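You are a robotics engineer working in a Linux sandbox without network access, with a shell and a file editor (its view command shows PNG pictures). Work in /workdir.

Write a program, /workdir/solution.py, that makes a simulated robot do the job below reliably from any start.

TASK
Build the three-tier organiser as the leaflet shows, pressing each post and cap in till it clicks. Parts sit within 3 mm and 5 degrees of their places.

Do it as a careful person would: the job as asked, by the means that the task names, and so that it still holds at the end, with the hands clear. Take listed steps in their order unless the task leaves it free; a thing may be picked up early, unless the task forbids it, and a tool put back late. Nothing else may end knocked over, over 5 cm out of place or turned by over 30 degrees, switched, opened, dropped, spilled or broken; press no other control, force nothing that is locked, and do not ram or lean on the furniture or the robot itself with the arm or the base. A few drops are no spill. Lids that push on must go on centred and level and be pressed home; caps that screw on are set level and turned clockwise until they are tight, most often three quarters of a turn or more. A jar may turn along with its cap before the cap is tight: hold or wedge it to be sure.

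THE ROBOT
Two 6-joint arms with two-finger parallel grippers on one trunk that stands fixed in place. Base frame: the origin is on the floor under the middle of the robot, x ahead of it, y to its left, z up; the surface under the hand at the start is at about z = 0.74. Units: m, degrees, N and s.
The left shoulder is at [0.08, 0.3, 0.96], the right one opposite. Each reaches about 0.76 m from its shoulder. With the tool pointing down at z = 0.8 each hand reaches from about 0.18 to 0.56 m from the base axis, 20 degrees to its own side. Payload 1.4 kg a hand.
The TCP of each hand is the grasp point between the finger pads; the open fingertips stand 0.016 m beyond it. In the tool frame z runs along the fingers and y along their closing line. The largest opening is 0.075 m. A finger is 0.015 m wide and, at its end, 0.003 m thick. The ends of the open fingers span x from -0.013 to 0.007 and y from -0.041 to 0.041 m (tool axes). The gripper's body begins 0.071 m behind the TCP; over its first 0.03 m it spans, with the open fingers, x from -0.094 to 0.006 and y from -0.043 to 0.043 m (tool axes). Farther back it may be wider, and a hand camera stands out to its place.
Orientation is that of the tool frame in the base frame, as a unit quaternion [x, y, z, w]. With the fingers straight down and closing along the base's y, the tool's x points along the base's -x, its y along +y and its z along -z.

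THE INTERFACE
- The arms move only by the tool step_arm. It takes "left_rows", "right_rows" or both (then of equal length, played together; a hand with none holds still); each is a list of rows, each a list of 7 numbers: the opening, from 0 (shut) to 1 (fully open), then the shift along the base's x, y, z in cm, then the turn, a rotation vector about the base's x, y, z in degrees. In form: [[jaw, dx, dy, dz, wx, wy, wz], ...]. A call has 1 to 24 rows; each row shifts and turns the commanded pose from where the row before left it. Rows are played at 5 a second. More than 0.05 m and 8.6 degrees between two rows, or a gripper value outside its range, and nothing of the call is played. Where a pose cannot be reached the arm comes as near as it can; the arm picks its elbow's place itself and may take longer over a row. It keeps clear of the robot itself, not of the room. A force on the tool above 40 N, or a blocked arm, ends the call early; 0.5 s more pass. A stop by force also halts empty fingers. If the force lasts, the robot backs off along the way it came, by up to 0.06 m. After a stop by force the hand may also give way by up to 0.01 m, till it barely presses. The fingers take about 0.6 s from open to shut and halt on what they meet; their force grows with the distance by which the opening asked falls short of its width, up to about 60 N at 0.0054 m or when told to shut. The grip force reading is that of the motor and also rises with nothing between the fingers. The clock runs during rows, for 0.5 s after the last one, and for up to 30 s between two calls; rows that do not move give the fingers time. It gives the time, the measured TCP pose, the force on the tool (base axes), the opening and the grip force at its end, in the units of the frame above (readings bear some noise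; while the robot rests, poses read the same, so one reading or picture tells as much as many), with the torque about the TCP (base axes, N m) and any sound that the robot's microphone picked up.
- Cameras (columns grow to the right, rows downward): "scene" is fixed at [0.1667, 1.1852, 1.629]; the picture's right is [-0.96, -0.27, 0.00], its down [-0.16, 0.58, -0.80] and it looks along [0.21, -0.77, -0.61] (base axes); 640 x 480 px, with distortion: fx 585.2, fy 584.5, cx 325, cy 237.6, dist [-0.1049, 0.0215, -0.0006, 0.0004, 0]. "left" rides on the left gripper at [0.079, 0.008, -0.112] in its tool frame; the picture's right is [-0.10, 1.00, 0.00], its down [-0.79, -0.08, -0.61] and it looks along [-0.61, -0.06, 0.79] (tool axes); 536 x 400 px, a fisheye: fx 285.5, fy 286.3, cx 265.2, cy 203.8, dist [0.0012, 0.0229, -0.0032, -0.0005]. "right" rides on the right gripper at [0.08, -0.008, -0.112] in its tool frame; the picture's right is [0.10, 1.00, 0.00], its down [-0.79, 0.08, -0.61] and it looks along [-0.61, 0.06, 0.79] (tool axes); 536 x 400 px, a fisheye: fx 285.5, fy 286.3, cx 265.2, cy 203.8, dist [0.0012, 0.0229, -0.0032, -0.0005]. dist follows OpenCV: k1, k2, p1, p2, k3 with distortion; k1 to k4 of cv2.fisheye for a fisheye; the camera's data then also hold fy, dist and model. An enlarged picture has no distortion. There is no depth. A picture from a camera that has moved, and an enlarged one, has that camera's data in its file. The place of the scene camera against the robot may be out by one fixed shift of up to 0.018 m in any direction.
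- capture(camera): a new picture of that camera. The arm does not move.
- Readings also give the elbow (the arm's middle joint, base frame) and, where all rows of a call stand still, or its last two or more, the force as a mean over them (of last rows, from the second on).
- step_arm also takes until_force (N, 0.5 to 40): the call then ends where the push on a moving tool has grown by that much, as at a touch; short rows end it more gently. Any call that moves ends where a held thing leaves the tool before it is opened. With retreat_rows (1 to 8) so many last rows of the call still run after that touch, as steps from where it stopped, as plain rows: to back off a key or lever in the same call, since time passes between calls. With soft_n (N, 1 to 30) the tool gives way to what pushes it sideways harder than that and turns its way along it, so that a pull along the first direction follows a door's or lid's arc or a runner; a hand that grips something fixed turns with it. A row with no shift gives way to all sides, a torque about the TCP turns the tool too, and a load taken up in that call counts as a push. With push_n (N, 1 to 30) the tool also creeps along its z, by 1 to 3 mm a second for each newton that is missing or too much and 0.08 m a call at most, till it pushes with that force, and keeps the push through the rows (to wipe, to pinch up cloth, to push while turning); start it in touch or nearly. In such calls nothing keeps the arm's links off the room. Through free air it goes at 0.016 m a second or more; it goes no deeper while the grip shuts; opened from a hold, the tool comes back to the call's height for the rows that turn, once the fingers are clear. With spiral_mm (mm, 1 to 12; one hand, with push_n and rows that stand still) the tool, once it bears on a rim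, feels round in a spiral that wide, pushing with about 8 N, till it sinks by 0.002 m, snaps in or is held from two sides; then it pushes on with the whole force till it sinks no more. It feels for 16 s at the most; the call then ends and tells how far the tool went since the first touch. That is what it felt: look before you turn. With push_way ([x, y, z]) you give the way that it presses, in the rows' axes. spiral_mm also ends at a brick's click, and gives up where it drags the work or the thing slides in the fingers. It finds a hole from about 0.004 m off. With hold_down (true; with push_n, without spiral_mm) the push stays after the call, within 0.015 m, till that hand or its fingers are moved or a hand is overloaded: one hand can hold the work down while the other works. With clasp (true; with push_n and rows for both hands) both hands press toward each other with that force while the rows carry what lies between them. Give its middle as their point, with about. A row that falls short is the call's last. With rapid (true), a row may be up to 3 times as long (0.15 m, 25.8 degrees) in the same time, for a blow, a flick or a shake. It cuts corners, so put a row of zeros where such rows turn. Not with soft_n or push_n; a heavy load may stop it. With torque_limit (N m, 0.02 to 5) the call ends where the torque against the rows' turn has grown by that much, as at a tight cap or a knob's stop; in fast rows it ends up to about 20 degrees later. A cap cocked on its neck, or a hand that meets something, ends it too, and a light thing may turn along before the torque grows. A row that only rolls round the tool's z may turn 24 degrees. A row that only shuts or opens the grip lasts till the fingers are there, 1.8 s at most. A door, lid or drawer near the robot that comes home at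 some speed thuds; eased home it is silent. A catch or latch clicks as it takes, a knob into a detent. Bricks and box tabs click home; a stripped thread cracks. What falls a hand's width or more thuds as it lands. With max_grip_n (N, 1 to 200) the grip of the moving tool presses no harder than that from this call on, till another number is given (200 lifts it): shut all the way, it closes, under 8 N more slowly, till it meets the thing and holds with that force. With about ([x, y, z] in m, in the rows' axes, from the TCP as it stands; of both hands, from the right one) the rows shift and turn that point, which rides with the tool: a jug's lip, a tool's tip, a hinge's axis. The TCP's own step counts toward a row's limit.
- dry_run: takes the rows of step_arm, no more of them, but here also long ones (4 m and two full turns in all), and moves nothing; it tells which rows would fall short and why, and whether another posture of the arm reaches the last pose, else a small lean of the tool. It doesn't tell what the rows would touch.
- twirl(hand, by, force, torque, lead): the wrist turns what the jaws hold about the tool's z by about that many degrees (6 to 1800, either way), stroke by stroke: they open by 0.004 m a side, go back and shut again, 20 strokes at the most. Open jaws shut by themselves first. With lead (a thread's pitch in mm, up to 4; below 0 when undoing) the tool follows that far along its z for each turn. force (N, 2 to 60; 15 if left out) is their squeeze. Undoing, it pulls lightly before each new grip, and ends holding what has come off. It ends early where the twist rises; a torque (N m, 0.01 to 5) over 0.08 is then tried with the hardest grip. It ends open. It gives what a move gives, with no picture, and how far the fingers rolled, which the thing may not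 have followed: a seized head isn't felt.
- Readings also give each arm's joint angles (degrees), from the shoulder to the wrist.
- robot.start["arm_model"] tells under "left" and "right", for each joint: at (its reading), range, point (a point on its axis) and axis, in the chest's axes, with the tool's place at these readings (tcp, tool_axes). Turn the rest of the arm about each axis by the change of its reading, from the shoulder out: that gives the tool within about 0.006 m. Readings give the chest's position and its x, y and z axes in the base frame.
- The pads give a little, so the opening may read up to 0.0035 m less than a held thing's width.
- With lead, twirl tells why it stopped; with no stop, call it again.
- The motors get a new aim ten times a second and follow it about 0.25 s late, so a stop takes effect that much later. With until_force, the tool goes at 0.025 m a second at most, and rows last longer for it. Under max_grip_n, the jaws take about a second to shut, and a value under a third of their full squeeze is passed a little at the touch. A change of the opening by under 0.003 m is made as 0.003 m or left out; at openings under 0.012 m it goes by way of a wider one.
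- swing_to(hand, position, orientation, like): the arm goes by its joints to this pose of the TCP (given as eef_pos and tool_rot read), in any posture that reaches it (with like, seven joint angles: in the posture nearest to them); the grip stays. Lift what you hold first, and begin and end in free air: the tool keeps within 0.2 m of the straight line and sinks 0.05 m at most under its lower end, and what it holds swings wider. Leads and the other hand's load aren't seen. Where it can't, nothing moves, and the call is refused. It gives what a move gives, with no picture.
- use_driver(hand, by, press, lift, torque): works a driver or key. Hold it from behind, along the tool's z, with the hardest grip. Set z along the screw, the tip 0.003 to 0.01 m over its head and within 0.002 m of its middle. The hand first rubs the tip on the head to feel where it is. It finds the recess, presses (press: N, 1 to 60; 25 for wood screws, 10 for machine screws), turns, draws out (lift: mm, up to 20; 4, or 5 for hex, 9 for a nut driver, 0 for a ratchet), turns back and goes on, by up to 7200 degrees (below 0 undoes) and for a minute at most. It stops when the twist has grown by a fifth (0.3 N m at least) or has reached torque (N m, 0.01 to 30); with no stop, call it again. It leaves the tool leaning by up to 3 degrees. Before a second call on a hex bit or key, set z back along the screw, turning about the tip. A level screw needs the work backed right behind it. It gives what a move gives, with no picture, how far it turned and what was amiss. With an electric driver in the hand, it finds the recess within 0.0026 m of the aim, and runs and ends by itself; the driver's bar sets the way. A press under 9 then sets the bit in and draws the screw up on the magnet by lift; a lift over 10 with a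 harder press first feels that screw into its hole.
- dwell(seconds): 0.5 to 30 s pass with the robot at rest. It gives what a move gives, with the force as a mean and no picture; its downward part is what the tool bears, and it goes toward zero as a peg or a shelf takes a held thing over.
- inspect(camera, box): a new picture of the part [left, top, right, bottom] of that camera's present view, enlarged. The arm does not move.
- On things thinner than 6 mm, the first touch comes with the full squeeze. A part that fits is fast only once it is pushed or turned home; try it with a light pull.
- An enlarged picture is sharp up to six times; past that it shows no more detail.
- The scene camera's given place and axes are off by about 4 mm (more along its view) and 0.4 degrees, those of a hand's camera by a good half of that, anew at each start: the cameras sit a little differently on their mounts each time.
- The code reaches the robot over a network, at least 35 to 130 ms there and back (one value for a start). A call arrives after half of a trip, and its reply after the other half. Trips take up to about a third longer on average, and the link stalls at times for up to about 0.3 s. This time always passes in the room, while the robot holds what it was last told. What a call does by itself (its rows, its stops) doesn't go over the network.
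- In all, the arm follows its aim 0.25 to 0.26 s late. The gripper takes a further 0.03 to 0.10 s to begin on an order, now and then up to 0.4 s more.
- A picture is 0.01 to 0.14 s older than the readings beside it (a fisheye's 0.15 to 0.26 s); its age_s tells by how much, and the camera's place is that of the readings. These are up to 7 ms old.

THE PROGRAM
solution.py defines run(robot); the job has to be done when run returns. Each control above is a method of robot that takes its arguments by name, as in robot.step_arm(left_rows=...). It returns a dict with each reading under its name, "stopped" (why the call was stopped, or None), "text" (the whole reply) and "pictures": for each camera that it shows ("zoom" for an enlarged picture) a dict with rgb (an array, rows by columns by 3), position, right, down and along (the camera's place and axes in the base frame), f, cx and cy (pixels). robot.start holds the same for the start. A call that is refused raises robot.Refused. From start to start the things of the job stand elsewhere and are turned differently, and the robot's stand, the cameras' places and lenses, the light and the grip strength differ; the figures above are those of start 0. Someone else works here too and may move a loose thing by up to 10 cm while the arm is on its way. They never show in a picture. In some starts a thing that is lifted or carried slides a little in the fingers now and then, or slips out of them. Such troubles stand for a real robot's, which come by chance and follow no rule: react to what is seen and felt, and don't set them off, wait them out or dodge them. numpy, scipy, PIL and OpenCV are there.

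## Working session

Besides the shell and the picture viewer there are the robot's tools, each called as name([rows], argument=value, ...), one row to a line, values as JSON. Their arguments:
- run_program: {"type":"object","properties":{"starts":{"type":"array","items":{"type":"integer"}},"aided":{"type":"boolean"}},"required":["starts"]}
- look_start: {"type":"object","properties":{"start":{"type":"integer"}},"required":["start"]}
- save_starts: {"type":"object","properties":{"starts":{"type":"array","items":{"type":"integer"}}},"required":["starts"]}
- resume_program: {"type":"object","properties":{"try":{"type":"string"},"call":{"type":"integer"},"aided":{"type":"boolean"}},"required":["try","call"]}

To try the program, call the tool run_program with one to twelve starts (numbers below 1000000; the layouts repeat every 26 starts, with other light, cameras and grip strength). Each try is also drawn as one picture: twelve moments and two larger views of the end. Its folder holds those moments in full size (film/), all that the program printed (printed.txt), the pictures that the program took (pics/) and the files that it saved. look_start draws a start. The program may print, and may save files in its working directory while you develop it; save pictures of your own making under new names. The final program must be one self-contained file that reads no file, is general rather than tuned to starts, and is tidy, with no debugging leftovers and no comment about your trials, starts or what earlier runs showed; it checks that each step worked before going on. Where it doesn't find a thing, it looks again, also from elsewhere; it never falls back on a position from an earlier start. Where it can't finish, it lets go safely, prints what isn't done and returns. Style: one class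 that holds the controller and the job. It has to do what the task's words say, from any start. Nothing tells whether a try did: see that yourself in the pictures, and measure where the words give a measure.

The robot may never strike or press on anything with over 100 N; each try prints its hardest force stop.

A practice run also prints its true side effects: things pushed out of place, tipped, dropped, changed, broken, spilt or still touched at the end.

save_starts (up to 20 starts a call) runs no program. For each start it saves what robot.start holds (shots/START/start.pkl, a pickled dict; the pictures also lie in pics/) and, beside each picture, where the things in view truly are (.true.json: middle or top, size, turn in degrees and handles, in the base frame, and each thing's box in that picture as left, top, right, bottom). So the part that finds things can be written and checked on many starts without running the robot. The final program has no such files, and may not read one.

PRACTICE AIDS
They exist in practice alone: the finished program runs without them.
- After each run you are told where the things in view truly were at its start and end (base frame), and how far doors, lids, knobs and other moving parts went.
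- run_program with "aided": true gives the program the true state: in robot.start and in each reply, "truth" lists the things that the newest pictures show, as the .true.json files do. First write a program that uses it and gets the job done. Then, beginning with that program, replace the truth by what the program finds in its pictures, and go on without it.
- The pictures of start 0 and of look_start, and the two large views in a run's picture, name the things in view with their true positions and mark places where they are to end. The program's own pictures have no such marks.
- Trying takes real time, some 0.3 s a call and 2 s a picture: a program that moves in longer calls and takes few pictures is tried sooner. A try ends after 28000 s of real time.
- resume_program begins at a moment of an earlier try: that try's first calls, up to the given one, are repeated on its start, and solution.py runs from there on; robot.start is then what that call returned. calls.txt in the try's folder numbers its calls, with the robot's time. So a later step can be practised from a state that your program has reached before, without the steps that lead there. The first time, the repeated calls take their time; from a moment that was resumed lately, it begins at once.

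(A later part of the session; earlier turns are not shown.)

```bash
cd /workdir && ls && wc -l src/*.py
```

```text
_all.py
_allsrc_028.py
build.py
dev.py
devtail.py
ed.py
fr.py
fr2.py
fr3.py
fr4.py
fr5.py
fr6.py
mont.py
notes.txt
nt.sh
old
pics
plot.py
resume.txt
runs
shots
sim.py
solution.py
src
st.sh
start0
t1.py
t10.py
t11.py
t12.py
t13.py
t14.py
t15.py
t16.py
t17.py
t18.py
t19.py
t2.py
t20.py
t21.py
t22.py
t23.py
t24.py
t25.py
t26.py
t27.py
t28.py
t29.py
t3.py
t30.py
t31.py
t32.py
t33.py
t34.py
t35.py
t36.py
t37.py
t38.py
t39.py
t4.py
t40.py
t41.py
t42.py
t43.py
t44.py
t45.py
t46.py
t47.py
t48.py
t49.py
t5.py
t6.py
t7.py
t8.py
t9.py
top.py
truth.py
x
zooms.pkl
   190 src/a_base.py
   280 src/b_shapes.py
   215 src/c_vision.py
   109 src/d_calib.py
   198 src/e_world.py
   118 src/ee_grasps.py
   223 src/f_control.py
   334 src/g_see.py
    94 src/h_move.py
   210 src/i_plan.py
   127 src/j_handle.py
   224 src/k_build.py
  2322 total
```

```bash
cd /workdir && cat src/a_base.py src/b_shapes.py src/c_vision.py
```

```text
"""Builds the three-tier organiser: cream tray, long posts, green tray, short posts, blue tray, caps."""
import contextlib
import copy
import itertools
import math
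from functools import lru_cache

import cv2
import numpy as np
from scipy.spatial import cKDTree
from scipy.spatial.transform import Rotation

X, Y, Z = np.eye(3)
HANDS = ("left", "right")
SIDE = {"left": 1.0, "right": -1.0}
OTHER = {"left": "right", "right": "left"}
TABLE = 0.74


# ---------------------------------------------------------------- rigid motions

def unit(v):
    v = np.asarray(v, float)
    return v / (np.linalg.norm(v, axis=-1, keepdims=True) + 1e-12)


def turn(vector):
    """Rotation matrix of a rotation vector in radians."""
    return cv2.Rodrigues(np.asarray(vector, float).reshape(3, 1))[0]


def turn_of(matrix):
    """Rotation vector of a rotation matrix."""
    return Rotation.from_matrix(matrix[:3, :3]).as_rotvec()


def spin(axis, degrees):
    return turn(np.asarray(axis, float) * math.radians(degrees))


def frame(rotation=None, position=(0.0, 0.0, 0.0)):
    out = np.eye(4)
    if rotation is not None:
        out[:3, :3] = rotation
    out[:3, 3] = position
    return out


def spins(axis, radians):
    """Rotation matrices (n, 3, 3) about one unit axis."""
    cross = np.cross(np.eye(3), axis)
    radians = np.asarray(radians, float)[:, None, None]
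    return np.eye(3) + np.sin(radians) * cross + (1 - np.cos(radians)) * (cross @ cross)


def frames(rotations, positions):
    out = np.tile(np.eye(4), (len(rotations), 1, 1))
    out[:, :3, :3], out[:, :3, 3] = rotations, positions
    return out


def inverse(pose):
    return frame(pose[:3, :3].T, -pose[:3, :3].T @ pose[:3, 3])


def apply(pose, points):
    return np.asarray(points, float) @ pose[:3, :3].T + pose[:3, 3]


def shifted(pose, shift):
    return frame(pose[:3, :3], pose[:3, 3] + shift)


def angle_between(a, b):
    return math.degrees(math.acos(float(np.clip(unit(a) @ unit(b), -1.0, 1.0))))


def aligning(a, b):
    """The smallest rotation that takes direction a to direction b."""
    a, b = unit(a), unit(b)
    axis = np.cross(a, b)
    if np.linalg.norm(axis) < 1e-9:
        axis = np.cross(a, X if abs(a[0]) < 0.9 else Y)
    return spin(unit(axis), angle_between(a, b))


def apart(a, b):
    """Distance and angle (degrees) between two poses."""
    return (float(np.linalg.norm(a[:3, 3] - b[:3, 3])),
            math.degrees(np.linalg.norm(turn_of(a[:3, :3] @ b[:3, :3].T))))


def blend(a, b, share):
    return frame(turn(share * turn_of(b[:3, :3] @ a[:3, :3].T)) @ a[:3, :3],
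                 a[:3, 3] + share * (b[:3, 3] - a[:3, 3]))


def nudged(pose, change):
    """The pose shifted and turned along its own axes by a six-vector."""
    return pose @ frame(turn(change[3:]), change[:3])


def change_between(pose, other):
    step = inverse(pose) @ other
    return np.r_[step[:3, 3], turn_of(step)]


def yaw_of(pose):
    return math.degrees(math.atan2(pose[1, 0], pose[0, 0]))


def wrap(degrees, period=360.0):
    return (degrees + period / 2) % period - period / 2


# ---------------------------------------------------------------- arm kinematics
# Joint vectors have six angles in degrees, without the model's idle third joint.

UPPER_ARM, FOREARM, FOREARM_BEND = 0.264, math.hypot(0.245, 0.06), math.atan2(0.06, 0.245)
WRIST_LINK = 0.074
WRIST_IN_TOOL = np.array([-0.044, 0.0, -0.1663])
LOW = np.array([-148.0, -88.0, 24.0, -88.0, 10.0, -118.0])
HIGH = np.array([173.0, 118.0, 155.0, 88.0, 170.0, 118.0])
STIFFNESS = np.array([80.0, 80.0, 80.0, 10.0, 10.0, 10.0])
DEAD_BAND = np.array([0.25, 0.85, 0.38, 0.38, 0.36, 0.34])
JOINT_LEVERS = np.radians([0.45, 0.4, 0.35, 0.25, 0.2, 0.12])


def arm_base(hand):
    return np.array([0.06, 0.3 * SIDE[hand], 0.96])


def arm_chain(hand, q):
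    """Tool poses (n, 4, 4), and the places and axes of the six joints (n, 6, 3), for joint vectors."""
    q = np.radians(np.asarray(q, float).reshape(-1, 6))
    s = SIDE[hand]
    rot, place = np.eye(3), arm_base(hand)
    places, axes = [], []
    for axis, angle, link in ((-s * Z, q[:, 0], (0.02, 0, 0)), (Y, q[:, 1], (0, 0, UPPER_ARM)),
                              (Y, q[:, 2] - math.pi / 2, (0.245, 0, 0.06)),
                              (Y, q[:, 3] - math.pi / 2, (0, 0, -WRIST_LINK)),
                              (s * X, q[:, 4] - math.pi / 2, (0, 0, 0)),
                              (s * Z, q[:, 5], WRIST_IN_TOOL * [1, -1, 1])):
        rot = rot @ spins(axis, angle)
        places.append(np.broadcast_to(place, (len(q), 3)))
        axes.append(rot @ axis)
        place = place + rot @ link
    return frames(rot * [-1, 1, -1], place), np.stack(places, 1), np.stack(axes, 1)


def arm_solve(hand, poses):
    """Elbow-up joint vectors (n, 6) for tool poses; beyond its reach the arm comes out stretched."""
    poses = np.asarray(poses).reshape(-1, 4, 4)
    s = SIDE[hand]
    rot = poses[:, :3, :3]
    w = poses[:, :3, 3] + rot @ WRIST_IN_TOOL - arm_base(hand)
    heading = np.arctan2(w[:, 1], w[:, 0])
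    out = np.stack([np.cos(heading), np.sin(heading), 0 * heading], 1)
    z = rot[:, :, 2]
    roll = np.arcsin(np.clip((z * np.cross(Z, out)).sum(1), -1, 1))
    lean = np.arctan2((z * out).sum(1), -z[:, 2])
    axis = out * np.cos(lean)[:, None] + Z * np.sin(lean)[:, None]
    twist = np.arctan2(-(rot[:, :, 1] * axis).sum(1), -(rot[:, :, 0] * axis).sum(1))
    r = np.hypot(w[:, 0], w[:, 1]) - 0.02 - WRIST_LINK * np.sin(lean)
    h = w[:, 2] + WRIST_LINK * np.cos(lean)
    bend = np.arccos(np.clip((r * r + h * h - UPPER_ARM ** 2 - FOREARM ** 2) / (2 * UPPER_ARM * FOREARM), -1, 1))
    q2 = np.arctan2(r, h) - np.arctan2(FOREARM * np.sin(bend), UPPER_ARM + FOREARM * np.cos(bend))
    q3 = bend + FOREARM_BEND
    return np.degrees(np.stack([-s * heading, q2, q3, math.pi - lean - q2 - q3, math.pi / 2 + s * roll,
                                s * twist], 1))


def joint_room(q):
    """Degrees from the nearest joint limit; an almost stretched elbow counts as a limit."""
    return np.minimum(q - LOW, HIGH - q).min(-1)


def arm_slope(hand, q, point=(0.0, 0.0, 0.0)):
    """Where a point of the tool is, and how it shifts and turns for a degree of each joint (6, 6)."""
    poses, places, axes = arm_chain(hand, q)
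    place = apply(poses[0], point)
    return place, np.radians(np.vstack([np.cross(axes[0], place - places[0]).T, axes[0].T]))


def wind_up(hand, q, force, point=(0.0, 0.0, 0.0)):
    """Degrees by which the commands must lead the joints for a point of the tool to exert a force."""
    poses, places, axes = arm_chain(hand, q)
    lever = (poses[:, :3, :3] @ point + poses[:, :3, 3])[:, None] - places
    angles = np.degrees(np.cross(axes, lever) @ force / STIFFNESS)
    return angles + DEAD_BAND * np.tanh(angles / DEAD_BAND / 2)


# ---------------------------------------------------------------- shapes of the parts

PEG, PEG_RADIUS, BODY_RADIUS, KNOB_RADIUS = 0.014, 0.006, 0.0095, 0.0114
TOP_PEG, COLLAR = 0.012, 0.004
POST_LENGTH = {"long": 0.106, "short": 0.081}
CAP_PEG, CAP_LENGTH = 0.012, 0.027
TRAY_HEIGHT, WALL_HEIGHT, WALL, FLOOR, FOOT = 0.030, 0.0255, 0.003, 0.0028, 0.008
SOCKETS = np.array([[0.087, 0.0544, 0], [-0.087, 0.0544, 0], [-0.087, -0.0544, 0], [0.087, -0.0544, 0]])
GRID = (0.01781, 0.01781)
WALLS = (0.087, 0.0544)
BORE, MOUTH, MOUTH_DEPTH, PERFORATION = 0.0062, 0.008, 0.002, 0.0027
HOLDER_SIZE, HOLDER_HOLE, HOLDER_PITCH = np.array([0.28, 0.056, 0.021]), 0.0069, 0.048
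HOLDER_HOLES = np.array([[HOLDER_PITCH * (i - 2.5), 0.0, HOLDER_SIZE[2]] for i in range(6)])


class Shape:
    """A rigid thing made of upright cylinders and boxes, with the edges that a camera sees on it.

    A crease is a sample of an edge between two faces: point, tangent, the two faces' normals, weight.
    A flank is a cone's side, whose outline depends on the viewpoint: x, y, z0, r0, z1, r1.
    """

    def __init__(self):
        self.cylinders, self.boxes = np.zeros((0, 5)), np.zeros((0, 6))
        self.creases, self.flanks = np.zeros((0, 13)), np.zeros((0, 6))

    def add_creases(self, points, tangents, first, second, weight):
        columns = [np.broadcast_to(v, points.shape) for v in (points, tangents, first, second)]
        self.creases = np.vstack([self.creases, np.column_stack(columns + [np.full(len(points), weight)])])

    def add_ring(self, centre, radius, first, second, count, weight=1.0):
        """A circular edge; its faces' normals are given as (outward, upward)."""
        a = (np.arange(count) + 0.5) * 2 * math.pi / count
        out = np.column_stack([np.cos(a), np.sin(a), 0 * a])
        self.add_creases(centre + radius * out, np.cross(Z, out), first[0] * out + first[1] * Z,
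                         second[0] * out + second[1] * Z, weight)

    def add_line(self, a, b, first, second, weight=1.0):
        a, b = np.asarray(a, float), np.asarray(b, float)
        share = np.linspace(0.03, 0.97, max(3, int(np.linalg.norm(b - a) / 0.004)))[:, None]
        self.add_creases(a + share * (b - a), unit(b - a), first, second, weight)

    def add_turned(self, profile, centre=(0.0, 0.0, 0.0), count=32):
        """A solid of revolution; the profile lists (z, radius) from below, from the axis to the axis."""
        centre = np.asarray(centre, float)
        normals = [unit([b[0] - a[0], a[1] - b[1]]) for a, b in zip(profile, profile[1:])]
        for (z, r), before, after in zip(profile[1:], normals, normals[1:]):
            convex = before[0] * after[1] - before[1] * after[0] > 0
            self.add_ring(centre + z * Z, r, before, after, count if r > 0.007 else count * 2 // 3,
                          1.0 if convex else 0.3)
        for (z0, r0), (z1, r1) in zip(profile, profile[1:]):
            if z1 > z0:
                z0, z1 = z0 + centre[2], z1 + centre[2]
                self.flanks = np.vstack([self.flanks, [*centre[:2], z0, r0, z1, r1]])
                self.cylinders = np.vstack([self.cylinders, [*centre[:2], z0, z1, min(r0, r1)]])

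    def add_box(self, low, high):
        self.boxes = np.vstack([self.boxes, np.r_[low, high]])

    def joined(self, other, shift):
        out = Shape()
        x, y, z = shift
        out.cylinders = np.vstack([self.cylinders, other.cylinders + [x, y, z, z, 0]])
        out.boxes = np.vstack([self.boxes, other.boxes + [x, y, z, x, y, z]])
        out.flanks = np.vstack([self.flanks, other.flanks + [x, y, z, 0, z, 0]])
        out.creases = np.vstack([self.creases, other.creases + np.r_[x, y, z, np.zeros(10)]])
        return out

    def bounds(self):
        x, y, z0, z1, r = self.cylinders.T
        corners = np.vstack([self.boxes.reshape(-1, 3), np.column_stack([x - r, y - r, z0]),
                             np.column_stack([x + r, y + r, z1])])
        return corners.min(0), corners.max(0)

    def hides(self, eye, points, grow=-0.0003):
        """Which lines of sight from the eye to the points pass through the solid."""
        ray = points - eye
        ray = np.where(np.abs(ray) < 1e-9, 1e-9, ray)[:, None, :]
        hidden = np.zeros(len(points), bool)
        if len(self.boxes):
            a, b = (self.boxes[:, :3] - grow - eye) / ray, (self.boxes[:, 3:] + grow - eye) / ray
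            enter, leave = np.minimum(a, b).max(2), np.maximum(a, b).min(2)
            hidden |= (np.maximum(enter, 0) < np.minimum(leave, 1)).any(1)
        if len(self.cylinders):
            c = self.cylinders
            off = eye[:2] - c[:, :2]
            square, mixed = (ray[..., :2] ** 2).sum(2), (ray[..., :2] * off).sum(2)
            root = np.sqrt(np.maximum(mixed ** 2 - square * ((off ** 2).sum(1) - (c[:, 4] + grow) ** 2), 0))
            a, b = (c[:, 2] - grow - eye[2]) / ray[..., 2], (c[:, 3] + grow - eye[2]) / ray[..., 2]
            enter = np.maximum((-mixed - root) / square, np.minimum(a, b))
            leave = np.minimum((-mixed + root) / square, np.maximum(a, b))
            hidden |= (np.maximum(enter, 0) < np.minimum(leave, 1)).any(1)
        return hidden

    def edges(self, eye):
        """Visible edge samples: points, tangents, outward directions (zero on inner edges), weights."""
        c = self.creases
        sight = unit(eye - c[:, :3])
        first, second = (c[:, 6:9] * sight).sum(1), (c[:, 9:12] * sight).sum(1)
        outline = first * second < 0
        outward = (c[:, 6:9] + c[:, 9:12]) * outline[:, None]
        seen = np.maximum(first, second) > 0.05
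        rows = [np.column_stack([c[:, :6], outward, c[:, 12] * np.where(outline, 1.0, 0.4)])[seen]]
        for x, y, z0, r0, z1, r1 in self.flanks:
            off = eye - [x, y, z0]
            cosine = (r0 + off[2] * (r1 - r0) / (z1 - z0)) / (math.hypot(off[0], off[1]) + 1e-9)
            if abs(cosine) < 0.98:
                count = max(1, int((z1 - z0) / 0.0015))
                share = ((np.arange(count) + 0.5) / count)[:, None]
                for sign in (-1, 1):
                    angle = math.atan2(off[1], off[0]) + sign * math.acos(cosine)
                    out = np.array([math.cos(angle), math.sin(angle), 0])
                    a, b = [x, y, z0] + r0 * out, [x, y, z1] + r1 * out
                    rows.append(np.column_stack([a + share * (b - a),
                                                 np.tile(np.r_[unit(b - a), out, 1.0], (count, 1))]))
        rows = np.vstack(rows)
        rows = rows[~self.hides(eye, rows[:, :3])]
        return rows[:, :3], rows[:, 3:6], rows[:, 6:9], rows[:, 9]

    def gap(self, points):
        """Signed distance of points from the solid."""
        p = points[:, None, :]
        best = np.full(len(points), 1.0)
        if len(self.boxes):
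            d = np.maximum(self.boxes[:, :3] - p, p - self.boxes[:, 3:])
            best = np.minimum(best, (np.linalg.norm(np.maximum(d, 0), axis=2) + np.minimum(d.max(2), 0)).min(1))
        if len(self.cylinders):
            c = self.cylinders
            radial = np.hypot(p[..., 0] - c[:, 0], p[..., 1] - c[:, 1]) - c[:, 4]
            axial = np.maximum(c[:, 2] - p[..., 2], p[..., 2] - c[:, 3])
            d = np.hypot(np.maximum(radial, 0), np.maximum(axial, 0)) + np.minimum(np.maximum(radial, axial), 0)
            best = np.minimum(best, d.min(1))
        return best


def post_shape(length):
    """A post, with its origin at the tip of its lower peg."""
    seat = length - TOP_PEG
    shape = Shape()
    shape.add_turned([(0, 0), (0, 0.0045), (0.002, PEG_RADIUS), (PEG, PEG_RADIUS), (PEG, BODY_RADIUS),
                      (seat - COLLAR, BODY_RADIUS), (seat - COLLAR, 0.0108), (seat, 0.0108), (seat, PEG_RADIUS),
                      (length - 0.003, PEG_RADIUS), (length, 0.0038), (length, 0)])
    return shape


def cap_shape():
    """A cap, with its origin at the tip of its peg."""
    shape = Shape()
    shape.add_turned([(0, 0), (0, 0.0045), (0.002, PEG_RADIUS), (CAP_PEG, PEG_RADIUS), (CAP_PEG, KNOB_RADIUS),
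                      (0.022, KNOB_RADIUS), (CAP_LENGTH, 0.0085), (CAP_LENGTH, 0)])
    return shape


def tray_shape(feet):
    """A tray, with its origin in the middle of its underside."""
< truncated lines 348-410 >
...-0.005]),
            np.interp(z, [-0.07, FINGERTIP], [0.003, 0.0]),
            np.interp(z, [-0.06, -0.012, FINGERTIP], [0.027, 0.0085, 0.003]))


@lru_cache(16)
def gripper_shape(opening):
    shape = Shape()
    shape.add_box([-0.094, -0.045, -0.092], [0.007, 0.045, -0.068])
    shape.add_box([-0.073, -0.029, -0.2], [-0.015, 0.029, -0.092])
    levels = [FINGERTIP, 0.012, 0.007, 0.001, -0.006, -0.013, -0.02, -0.027, -0.034, -0.042, -0.05, -0.058, -0.076]
    for side in (-1, 1):
        for front, back in zip(levels, levels[1:]):
            far, _, outer = finger_section(back)
            ys = sorted(side * (opening / 2 + np.array([finger_section(front)[1], outer])))
            shape.add_box([far, ys[0], back], [0.007, ys[1], front])

        def corner(x, z, face):
            return x, side * (opening / 2 + finger_section(z)[face]), z

        inward, slant = -side * Y, unit([-0.75, 0, 0.66])
        for _ in range(3):
            shape.add_line(corner(0.0065, 0.0155, 1), corner(0.0065, 0.0155, 2), X, Z, 2.0)
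        shape.add_line(corner(0.005, FINGERTIP, 1), corner(-0.004, FINGERTIP, 1), inward, Z, 2.0)
        shape.add_line(corner(-0.006, 0.0149, 1), corner(-0.045, -0.0296, 1), inward, slant)
        for front, back in ((0.014, -0.012), (-0.012, -0.045)):
            shape.add_line(corner(0.006, front, 2), corner(0.006, back, 2), X, -inward)
    return shape


@lru_cache(None)
def gripper_balls(hand, opening):
    """Balls (x, y, z, radius) that fill the gripper, the wrist and the hand's camera."""
    balls = [(x, y, -0.08, 0.013) for x in np.linspace(-0.083, -0.004, 5) for y in np.linspace(-0.034, 0.034, 4)]
    balls += [(x, 0.004 * SIDE[hand], -0.122, 0.009) for x in np.linspace(-0.005, 0.07, 7)]
    balls += [(-0.044, 0, -0.108, 0.033), (-0.044, 0, -0.138, 0.033), (-0.082, 0, -0.101, 0.015),
              (-0.044, 0, -0.168, 0.038), (0.087, 0.008 * SIDE[hand], -0.12, 0.018)]
    for z in (0.0145, 0.01, 0.005, -0.001, -0.008, -0.016, -0.025, -0.035, -0.047, -0.061):
        far, inner, outer = finger_section(z)
        r = (outer - inner) / 2
        for x in np.linspace(far + r, 0.007 - r, int((0.007 - far - 2 * r) / max(0.007, 1.4 * r)) + 2):
            balls += [(x, side * (opening / 2 + inner + r), z, r) for side in (-1, 1)]
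    return np.array(balls)


@lru_cache(None)
def part_balls(kind):
    """Balls (x, y, z, radius) that fill a part."""
    if kind == "cap":
        return np.array([(0, 0, 0.006, 0.006), (0, 0, 0.017, 0.012)])
    if kind in POST_LENGTH:
        length = POST_LENGTH[kind]
        return np.array([(0, 0, 0.006, 0.006), (0, 0, length - 0.006, 0.006)]
                        + [(0, 0, z, 0.0105) for z in np.linspace(0.022, length - 0.017, 7)])
    heights = (0.003, 0.011, 0.02) if kind == "cream" else (0.011, 0.02)
    balls = [(x, y, z, KNOB_RADIUS) for x, y, _ in SOCKETS for z in heights]
    for x in np.linspace(-WALLS[0], WALLS[0], 13):
        for y in np.linspace(-WALLS[1], WALLS[1], 8):
            rim = abs(x) == WALLS[0] or abs(y) == WALLS[1]
            balls += [(x, y, z, 0.003) for z in ((0.003, WALL_HEIGHT - 0.003) if rim else (0.003,))]
    return np.array(balls)


# ---------------------------------------------------------------- pictures and fitting

class View:
    """A picture with its camera; points and rays are in the camera's frame."""

    def __init__(self, picture):
        self.rgb = np.asarray(picture["rgb"])[..., :3].astype(np.float32)
        self.height, self.width = self.rgb.shape[:2]
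        axes = np.column_stack([picture["right"], picture["down"], picture["along"]])
        self.pose = frame(Rotation.from_matrix(axes).as_matrix(), picture["position"])
        self.focal = np.array([picture["f"], picture.get("fy", picture["f"])], float)
        self.centre = np.array([picture["cx"], picture["cy"]], float)
        self.model = picture.get("model")
        self.dist = np.asarray(picture.get("dist", ()), float)
        self.tone = cv2.GaussianBlur(np.log(self.rgb + 30.0), (0, 0), 0.7)
        self.usable = np.ones((self.height, self.width), np.uint8)

    def without(self, mask):
        other = copy.copy(self)
        other.usable = self.usable * (mask == 0)
        return other

    def project(self, points):
        p = np.asarray(points, float).reshape(-1, 3)
        if self.model == "fisheye":
            r = np.hypot(p[:, 0], p[:, 1]) + 1e-12
            t = np.minimum(np.arctan2(r, p[:, 2]), 1.6)
            k = self.dist
            s = t * t
            xy = p[:, :2] * (t * (1 + s * (k[0] + s * (k[1] + s * (k[2] + s * k[3])))) / r)[:, None]
        else:
            xy = p[:, :2] / np.maximum(p[:, 2:], 1e-3)
            if len(self.dist):
                k1, k2, p1, p2, k3 = self.dist
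                x, y = xy.T
                s = np.minimum(x * x + y * y, 1.5)
                radial = 1 + s * (k1 + s * (k2 + s * k3))
                xy = np.column_stack([x * radial + 2 * p1 * x * y + p2 * (s + 2 * x * x),
                                      y * radial + 2 * p2 * x * y + p1 * (s + 2 * y * y)])
        return xy * self.focal + self.centre

    def rays(self, pixels):
        xy = (np.asarray(pixels, float).reshape(-1, 2) - self.centre) / self.focal
        if self.model == "fisheye":
            bent = np.hypot(xy[:, 0], xy[:, 1]) + 1e-12
            t, k = bent.copy(), self.dist
            for _ in range(6):
                s = t * t
                t = bent / (1 + s * (k[0] + s * (k[1] + s * (k[2] + s * k[3]))))
            return np.column_stack([xy * (np.sin(t) / bent)[:, None], np.cos(t)])
        if len(self.dist):
            xy = cv2.undistortPoints(xy[:, None], np.eye(3), self.dist)[:, 0]
        return unit(np.column_stack([xy, np.ones(len(xy))]))

    def shows(self, pixels, border=2):
        """Which pixels lie in the usable part of the picture."""
        u, v = np.round(pixels).astype(int).T
        inside = (u >= border) & (v >= border) & (u < self.width - border) & (v < self.height - border)
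        return inside & (self.usable[np.clip(v, 0, self.height - 1), np.clip(u, 0, self.width - 1)] > 0)

    def outline(self, shape, pose, others=()):
        """The shape's edge samples that this picture shows: points, pixels, normals, sides, weights."""
        points, tangents, outward, weights = shape.edges(inverse(pose)[:3, 3])
        points, tangents, outward = apply(pose, points), tangents @ pose[:3, :3].T, outward @ pose[:3, :3].T
        pixels = self.project(points)
        keep = self.shows(pixels) & (points[:, 2] > 0.01)
        for other, place in others:
            into = inverse(place)
            keep[keep] = ~other.hides(into[:3, 3], apply(into, points[keep]), 0.0007)
        points, pixels = points[keep], pixels[keep]
        along = self.project(points + 1e-4 * tangents[keep]) - pixels
        normals = unit(along[:, ::-1] * [1, -1])
        sides = np.sign(((self.project(points + 1e-4 * outward[keep]) - pixels) * normals).sum(1))
        return points, pixels, normals, sides, weights[keep]

    def steps(self, pixels, normals, sides, reach, tint):
        """The strongest colour steps along each normal: offsets in pixels, and strengths."""
        pitch = max(1.0, reach / 12.0)
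        count = int(math.ceil(reach / pitch)) + 2
        offsets = np.arange(-count, count + 1) * pitch
        line = pixels[:, None] + offsets[None, :, None] * normals[:, None]
        across = normals[:, None, ::-1] * [1, -1] * pitch
        profile = sum(cv2.remap(self.tone, (line + k * across).astype(np.float32), None, cv2.INTER_LINEAR,
                                borderMode=cv2.BORDER_REPLICATE) for k in (-1, 0, 1)) / 3
        slope = profile[:, 2:] - profile[:, :-2]
        size = np.linalg.norm(slope, axis=2)
        a, b, c = size[:, :-2], size[:, 1:-1], size[:, 2:]
        strength = np.where((b >= a) & (b > c), b * b / (b * b + 0.08 ** 2), 0) * (0.5 + np.minimum(b, 0.5))
        if tint is not None:
            strength *= np.where((slope[:, 1:-1] @ tint) * sides[:, None] > 0, 0.25, 1.0)
        exact = offsets[2:-2] + pitch * np.clip(0.5 * (a - c) / np.minimum(a - 2 * b + c, -1e-9), -0.5, 0.5)
        best = np.argsort(-strength, axis=1)[:, :4]
        return np.take_along_axis(exact, best, 1), np.take_along_axis(strength, best, 1)

    def spots(self, shape, pose, reach, tint, others, count):
        """Poses, shifted across the line of sight, at which a shape's edges lie best on those of the picture."""
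        points, pixels, normals, sides, weights = self.outline(shape, pose, others)
        if len(points) < 6:
            return []
        middle = points.mean(0)
        scale = self.focal[0] / np.linalg.norm(middle)
        pitch = max(1.0, 0.0007 * scale)
        steps = pitch * np.arange(-int(reach * scale / pitch) - 1, int(reach * scale / pitch) + 2)
        shifts = np.stack(np.meshgrid(steps, steps), -1).reshape(-1, 2)
        places = np.float32(pixels + shifts[:, None])
        down, right = (cv2.remap(slope * 2 * pitch, places, None, cv2.INTER_LINEAR) for slope in
                       np.gradient(cv2.GaussianBlur(self.tone, (0, 0), 0.8 * pitch), axis=(0, 1)))
        across = right * normals[:, :1] + down * normals[:, 1:]
        along = down * normals[:, :1] - right * normals[:, 1:]
        power = (across ** 2).sum(2)
        strength = power / (power + 6 * (along ** 2).sum(2) + 0.04 ** 2)
        score = (strength * np.where((across @ tint) * sides > 0, 0.5, 1.0)) @ weights
        found, pixel = [], self.project(middle)
        for _ in range(count):
            shift = shifts[score.argmax()]
            score[np.linalg.norm(shifts - shift, axis=1) < 0.003 * scale] = -1.0
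            found.append(shifted(pose, self.rays(pixel + shift)[0] * np.linalg.norm(middle) - middle))
        return found

    def placings(self, shape, pose, changes, others, count):
        """Among many small changes of a shape's pose, the few at which its edges lie best on those of the picture."""
        points, pixels, normals, _, weights = self.outline(shape, pose, others)
        if len(points) < 6:
            return []
        chosen = slice(None, None, len(points) // 300 + 1)
        local, pixels, normals = apply(inverse(pose), points[chosen]), pixels[chosen], normals[chosen]
        slopes = np.array([self.project(apply(nudged(pose, step), local)) - pixels for step in 1e-5 * np.eye(6)]) * 1e5
        down, right = np.gradient(2 * self.tone, axis=(0, 1))
        sectors = np.round(np.arctan2(normals[:, 1], normals[:, 0]) * 8 / math.pi) % 8
        score = np.zeros(len(changes))
        for sector in np.unique(sectors):
            c, s = math.cos(sector * math.pi / 8), math.sin(sector * math.pi / 8)
            power = ((right * c + down * s) ** 2).sum(2)
            strength = power / (power + 6 * ((down * c - right * s) ** 2).sum(2) + 0.06 ** 2)
            strength = np.where(self.usable, cv2.GaussianBlur(strength, (0, 0), 0.8), np.float32(0.3))
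            facing = sectors == sector
            places = np.float32(pixels[facing]) + np.tensordot(np.float32(changes), np.float32(slopes[:, facing]), 1)
            score += cv2.remap(strength, places, None, cv2.INTER_LINEAR, borderValue=0.3) @ weights[chosen][facing]
        found = []
        for _ in range(count):
            change = changes[score.argmax()]
            score[np.linalg.norm((changes - change) * [1, 1, 1, 0.1, 0.1, 0.1], axis=1) < 0.004] = -1.0
            found.append(nudged(pose, change))
        return found


TINTS = {"cream": np.array([0.1, 0.45, 0.45]), "green": np.array([-1.0, 1.0, 0.0]),
         "blue": np.array([-1.0, 0.0, 1.0]), "holder": np.array([1.0, 0.5, -0.7])}


def spread(shift, degrees):
    """Information matrix for standard deviations along and about a thing's own axes."""
    sigma = np.r_[np.broadcast_to(shift, 3), np.radians(np.broadcast_to(degrees, 3))]
    return np.diag(1 / sigma ** 2)


class Fit:
    """A shape's pose in the camera's frame, found from its edges.

    score is the share of the expected edges that were found, count their summed weight, and
    information what they tell about the pose.
    """

    def __init__(self, view, shape, start, prior, reach, tint=None, others=(), expected=None):
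        expected = start if expected is None else expected
        self.pose, self.score, self.count, self.information = start, 0.0, 0.0, np.zeros((6, 6))
        distance = max(np.linalg.norm(start[:3, 3]), 0.08)
        finest = max(distance / view.focal[0] * 2.5, 0.0007)
        reach = max(reach, finest)
        while True:
            pixels = max(reach * view.focal[0] / distance, 2.5)
            found = self.measure(view, shape, pixels, tint, others)
            if found is None:
                self.score = self.count = 0.0
                return
            self.solve(*found, pixels, prior, expected)
            if reach <= finest:
                return
            reach = max(reach * 0.55, finest)

    def measure(self, view, shape, reach, tint, others):
        points, pixels, normals, sides, weights = view.outline(shape, self.pose, others)
        if len(points) < 6:
            return None
        offsets, strengths = view.steps(pixels, normals, sides, reach, tint)
        slope = np.column_stack([((view.project(points + 1e-5 * axis) - pixels) * normals).sum(1) * 1e5
                                 for axis in self.pose[:3, :3].T])
        jacobian = np.column_stack([slope, np.cross(apply(inverse(self.pose), points), slope)])
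        return jacobian, offsets, strengths, weights

    def solve(self, jacobian, offsets, strengths, weights, reach, prior, expected):
        """Weighs each sample's candidate edges by their distance, ever more narrowly."""
        change, drift = np.zeros(6), change_between(expected, self.pose)
        for narrow in (0.6, 0.5, 0.4, 0.3, 0.25, 0.24):
            sigma = reach * narrow
            misses = offsets - (jacobian @ change)[:, None]
            likely = strengths * np.exp(-0.5 * (misses / sigma) ** 2)
            total = likely.sum(1)
            trust = weights * total / (total + 0.15)
            pull = (likely * offsets).sum(1) / (total + 1e-9)
            weighted = jacobian * (trust / sigma ** 2 / 4)[:, None]
            self.information = weighted.T @ jacobian
            change = np.linalg.solve(self.information + prior, weighted.T @ pull - prior @ drift)
        self.pose = nudged(self.pose, change)
        self.count = float(trust.sum())
        self.score = self.count / float(weights.sum())


def fit_part(view, shape, expected, prior, reach, others, tries=2):
    """Fits a post or cap, beginning where it is expected and where its outline matches the picture best."""
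    starts = [expected] + view.spots(shape, expected, reach, TINTS["cream"], others, tries)
    return max((Fit(view, shape, start, prior, 0.004, TINTS["cream"], others, expected) for start in starts),
               key=lambda fit: fit.score)
```

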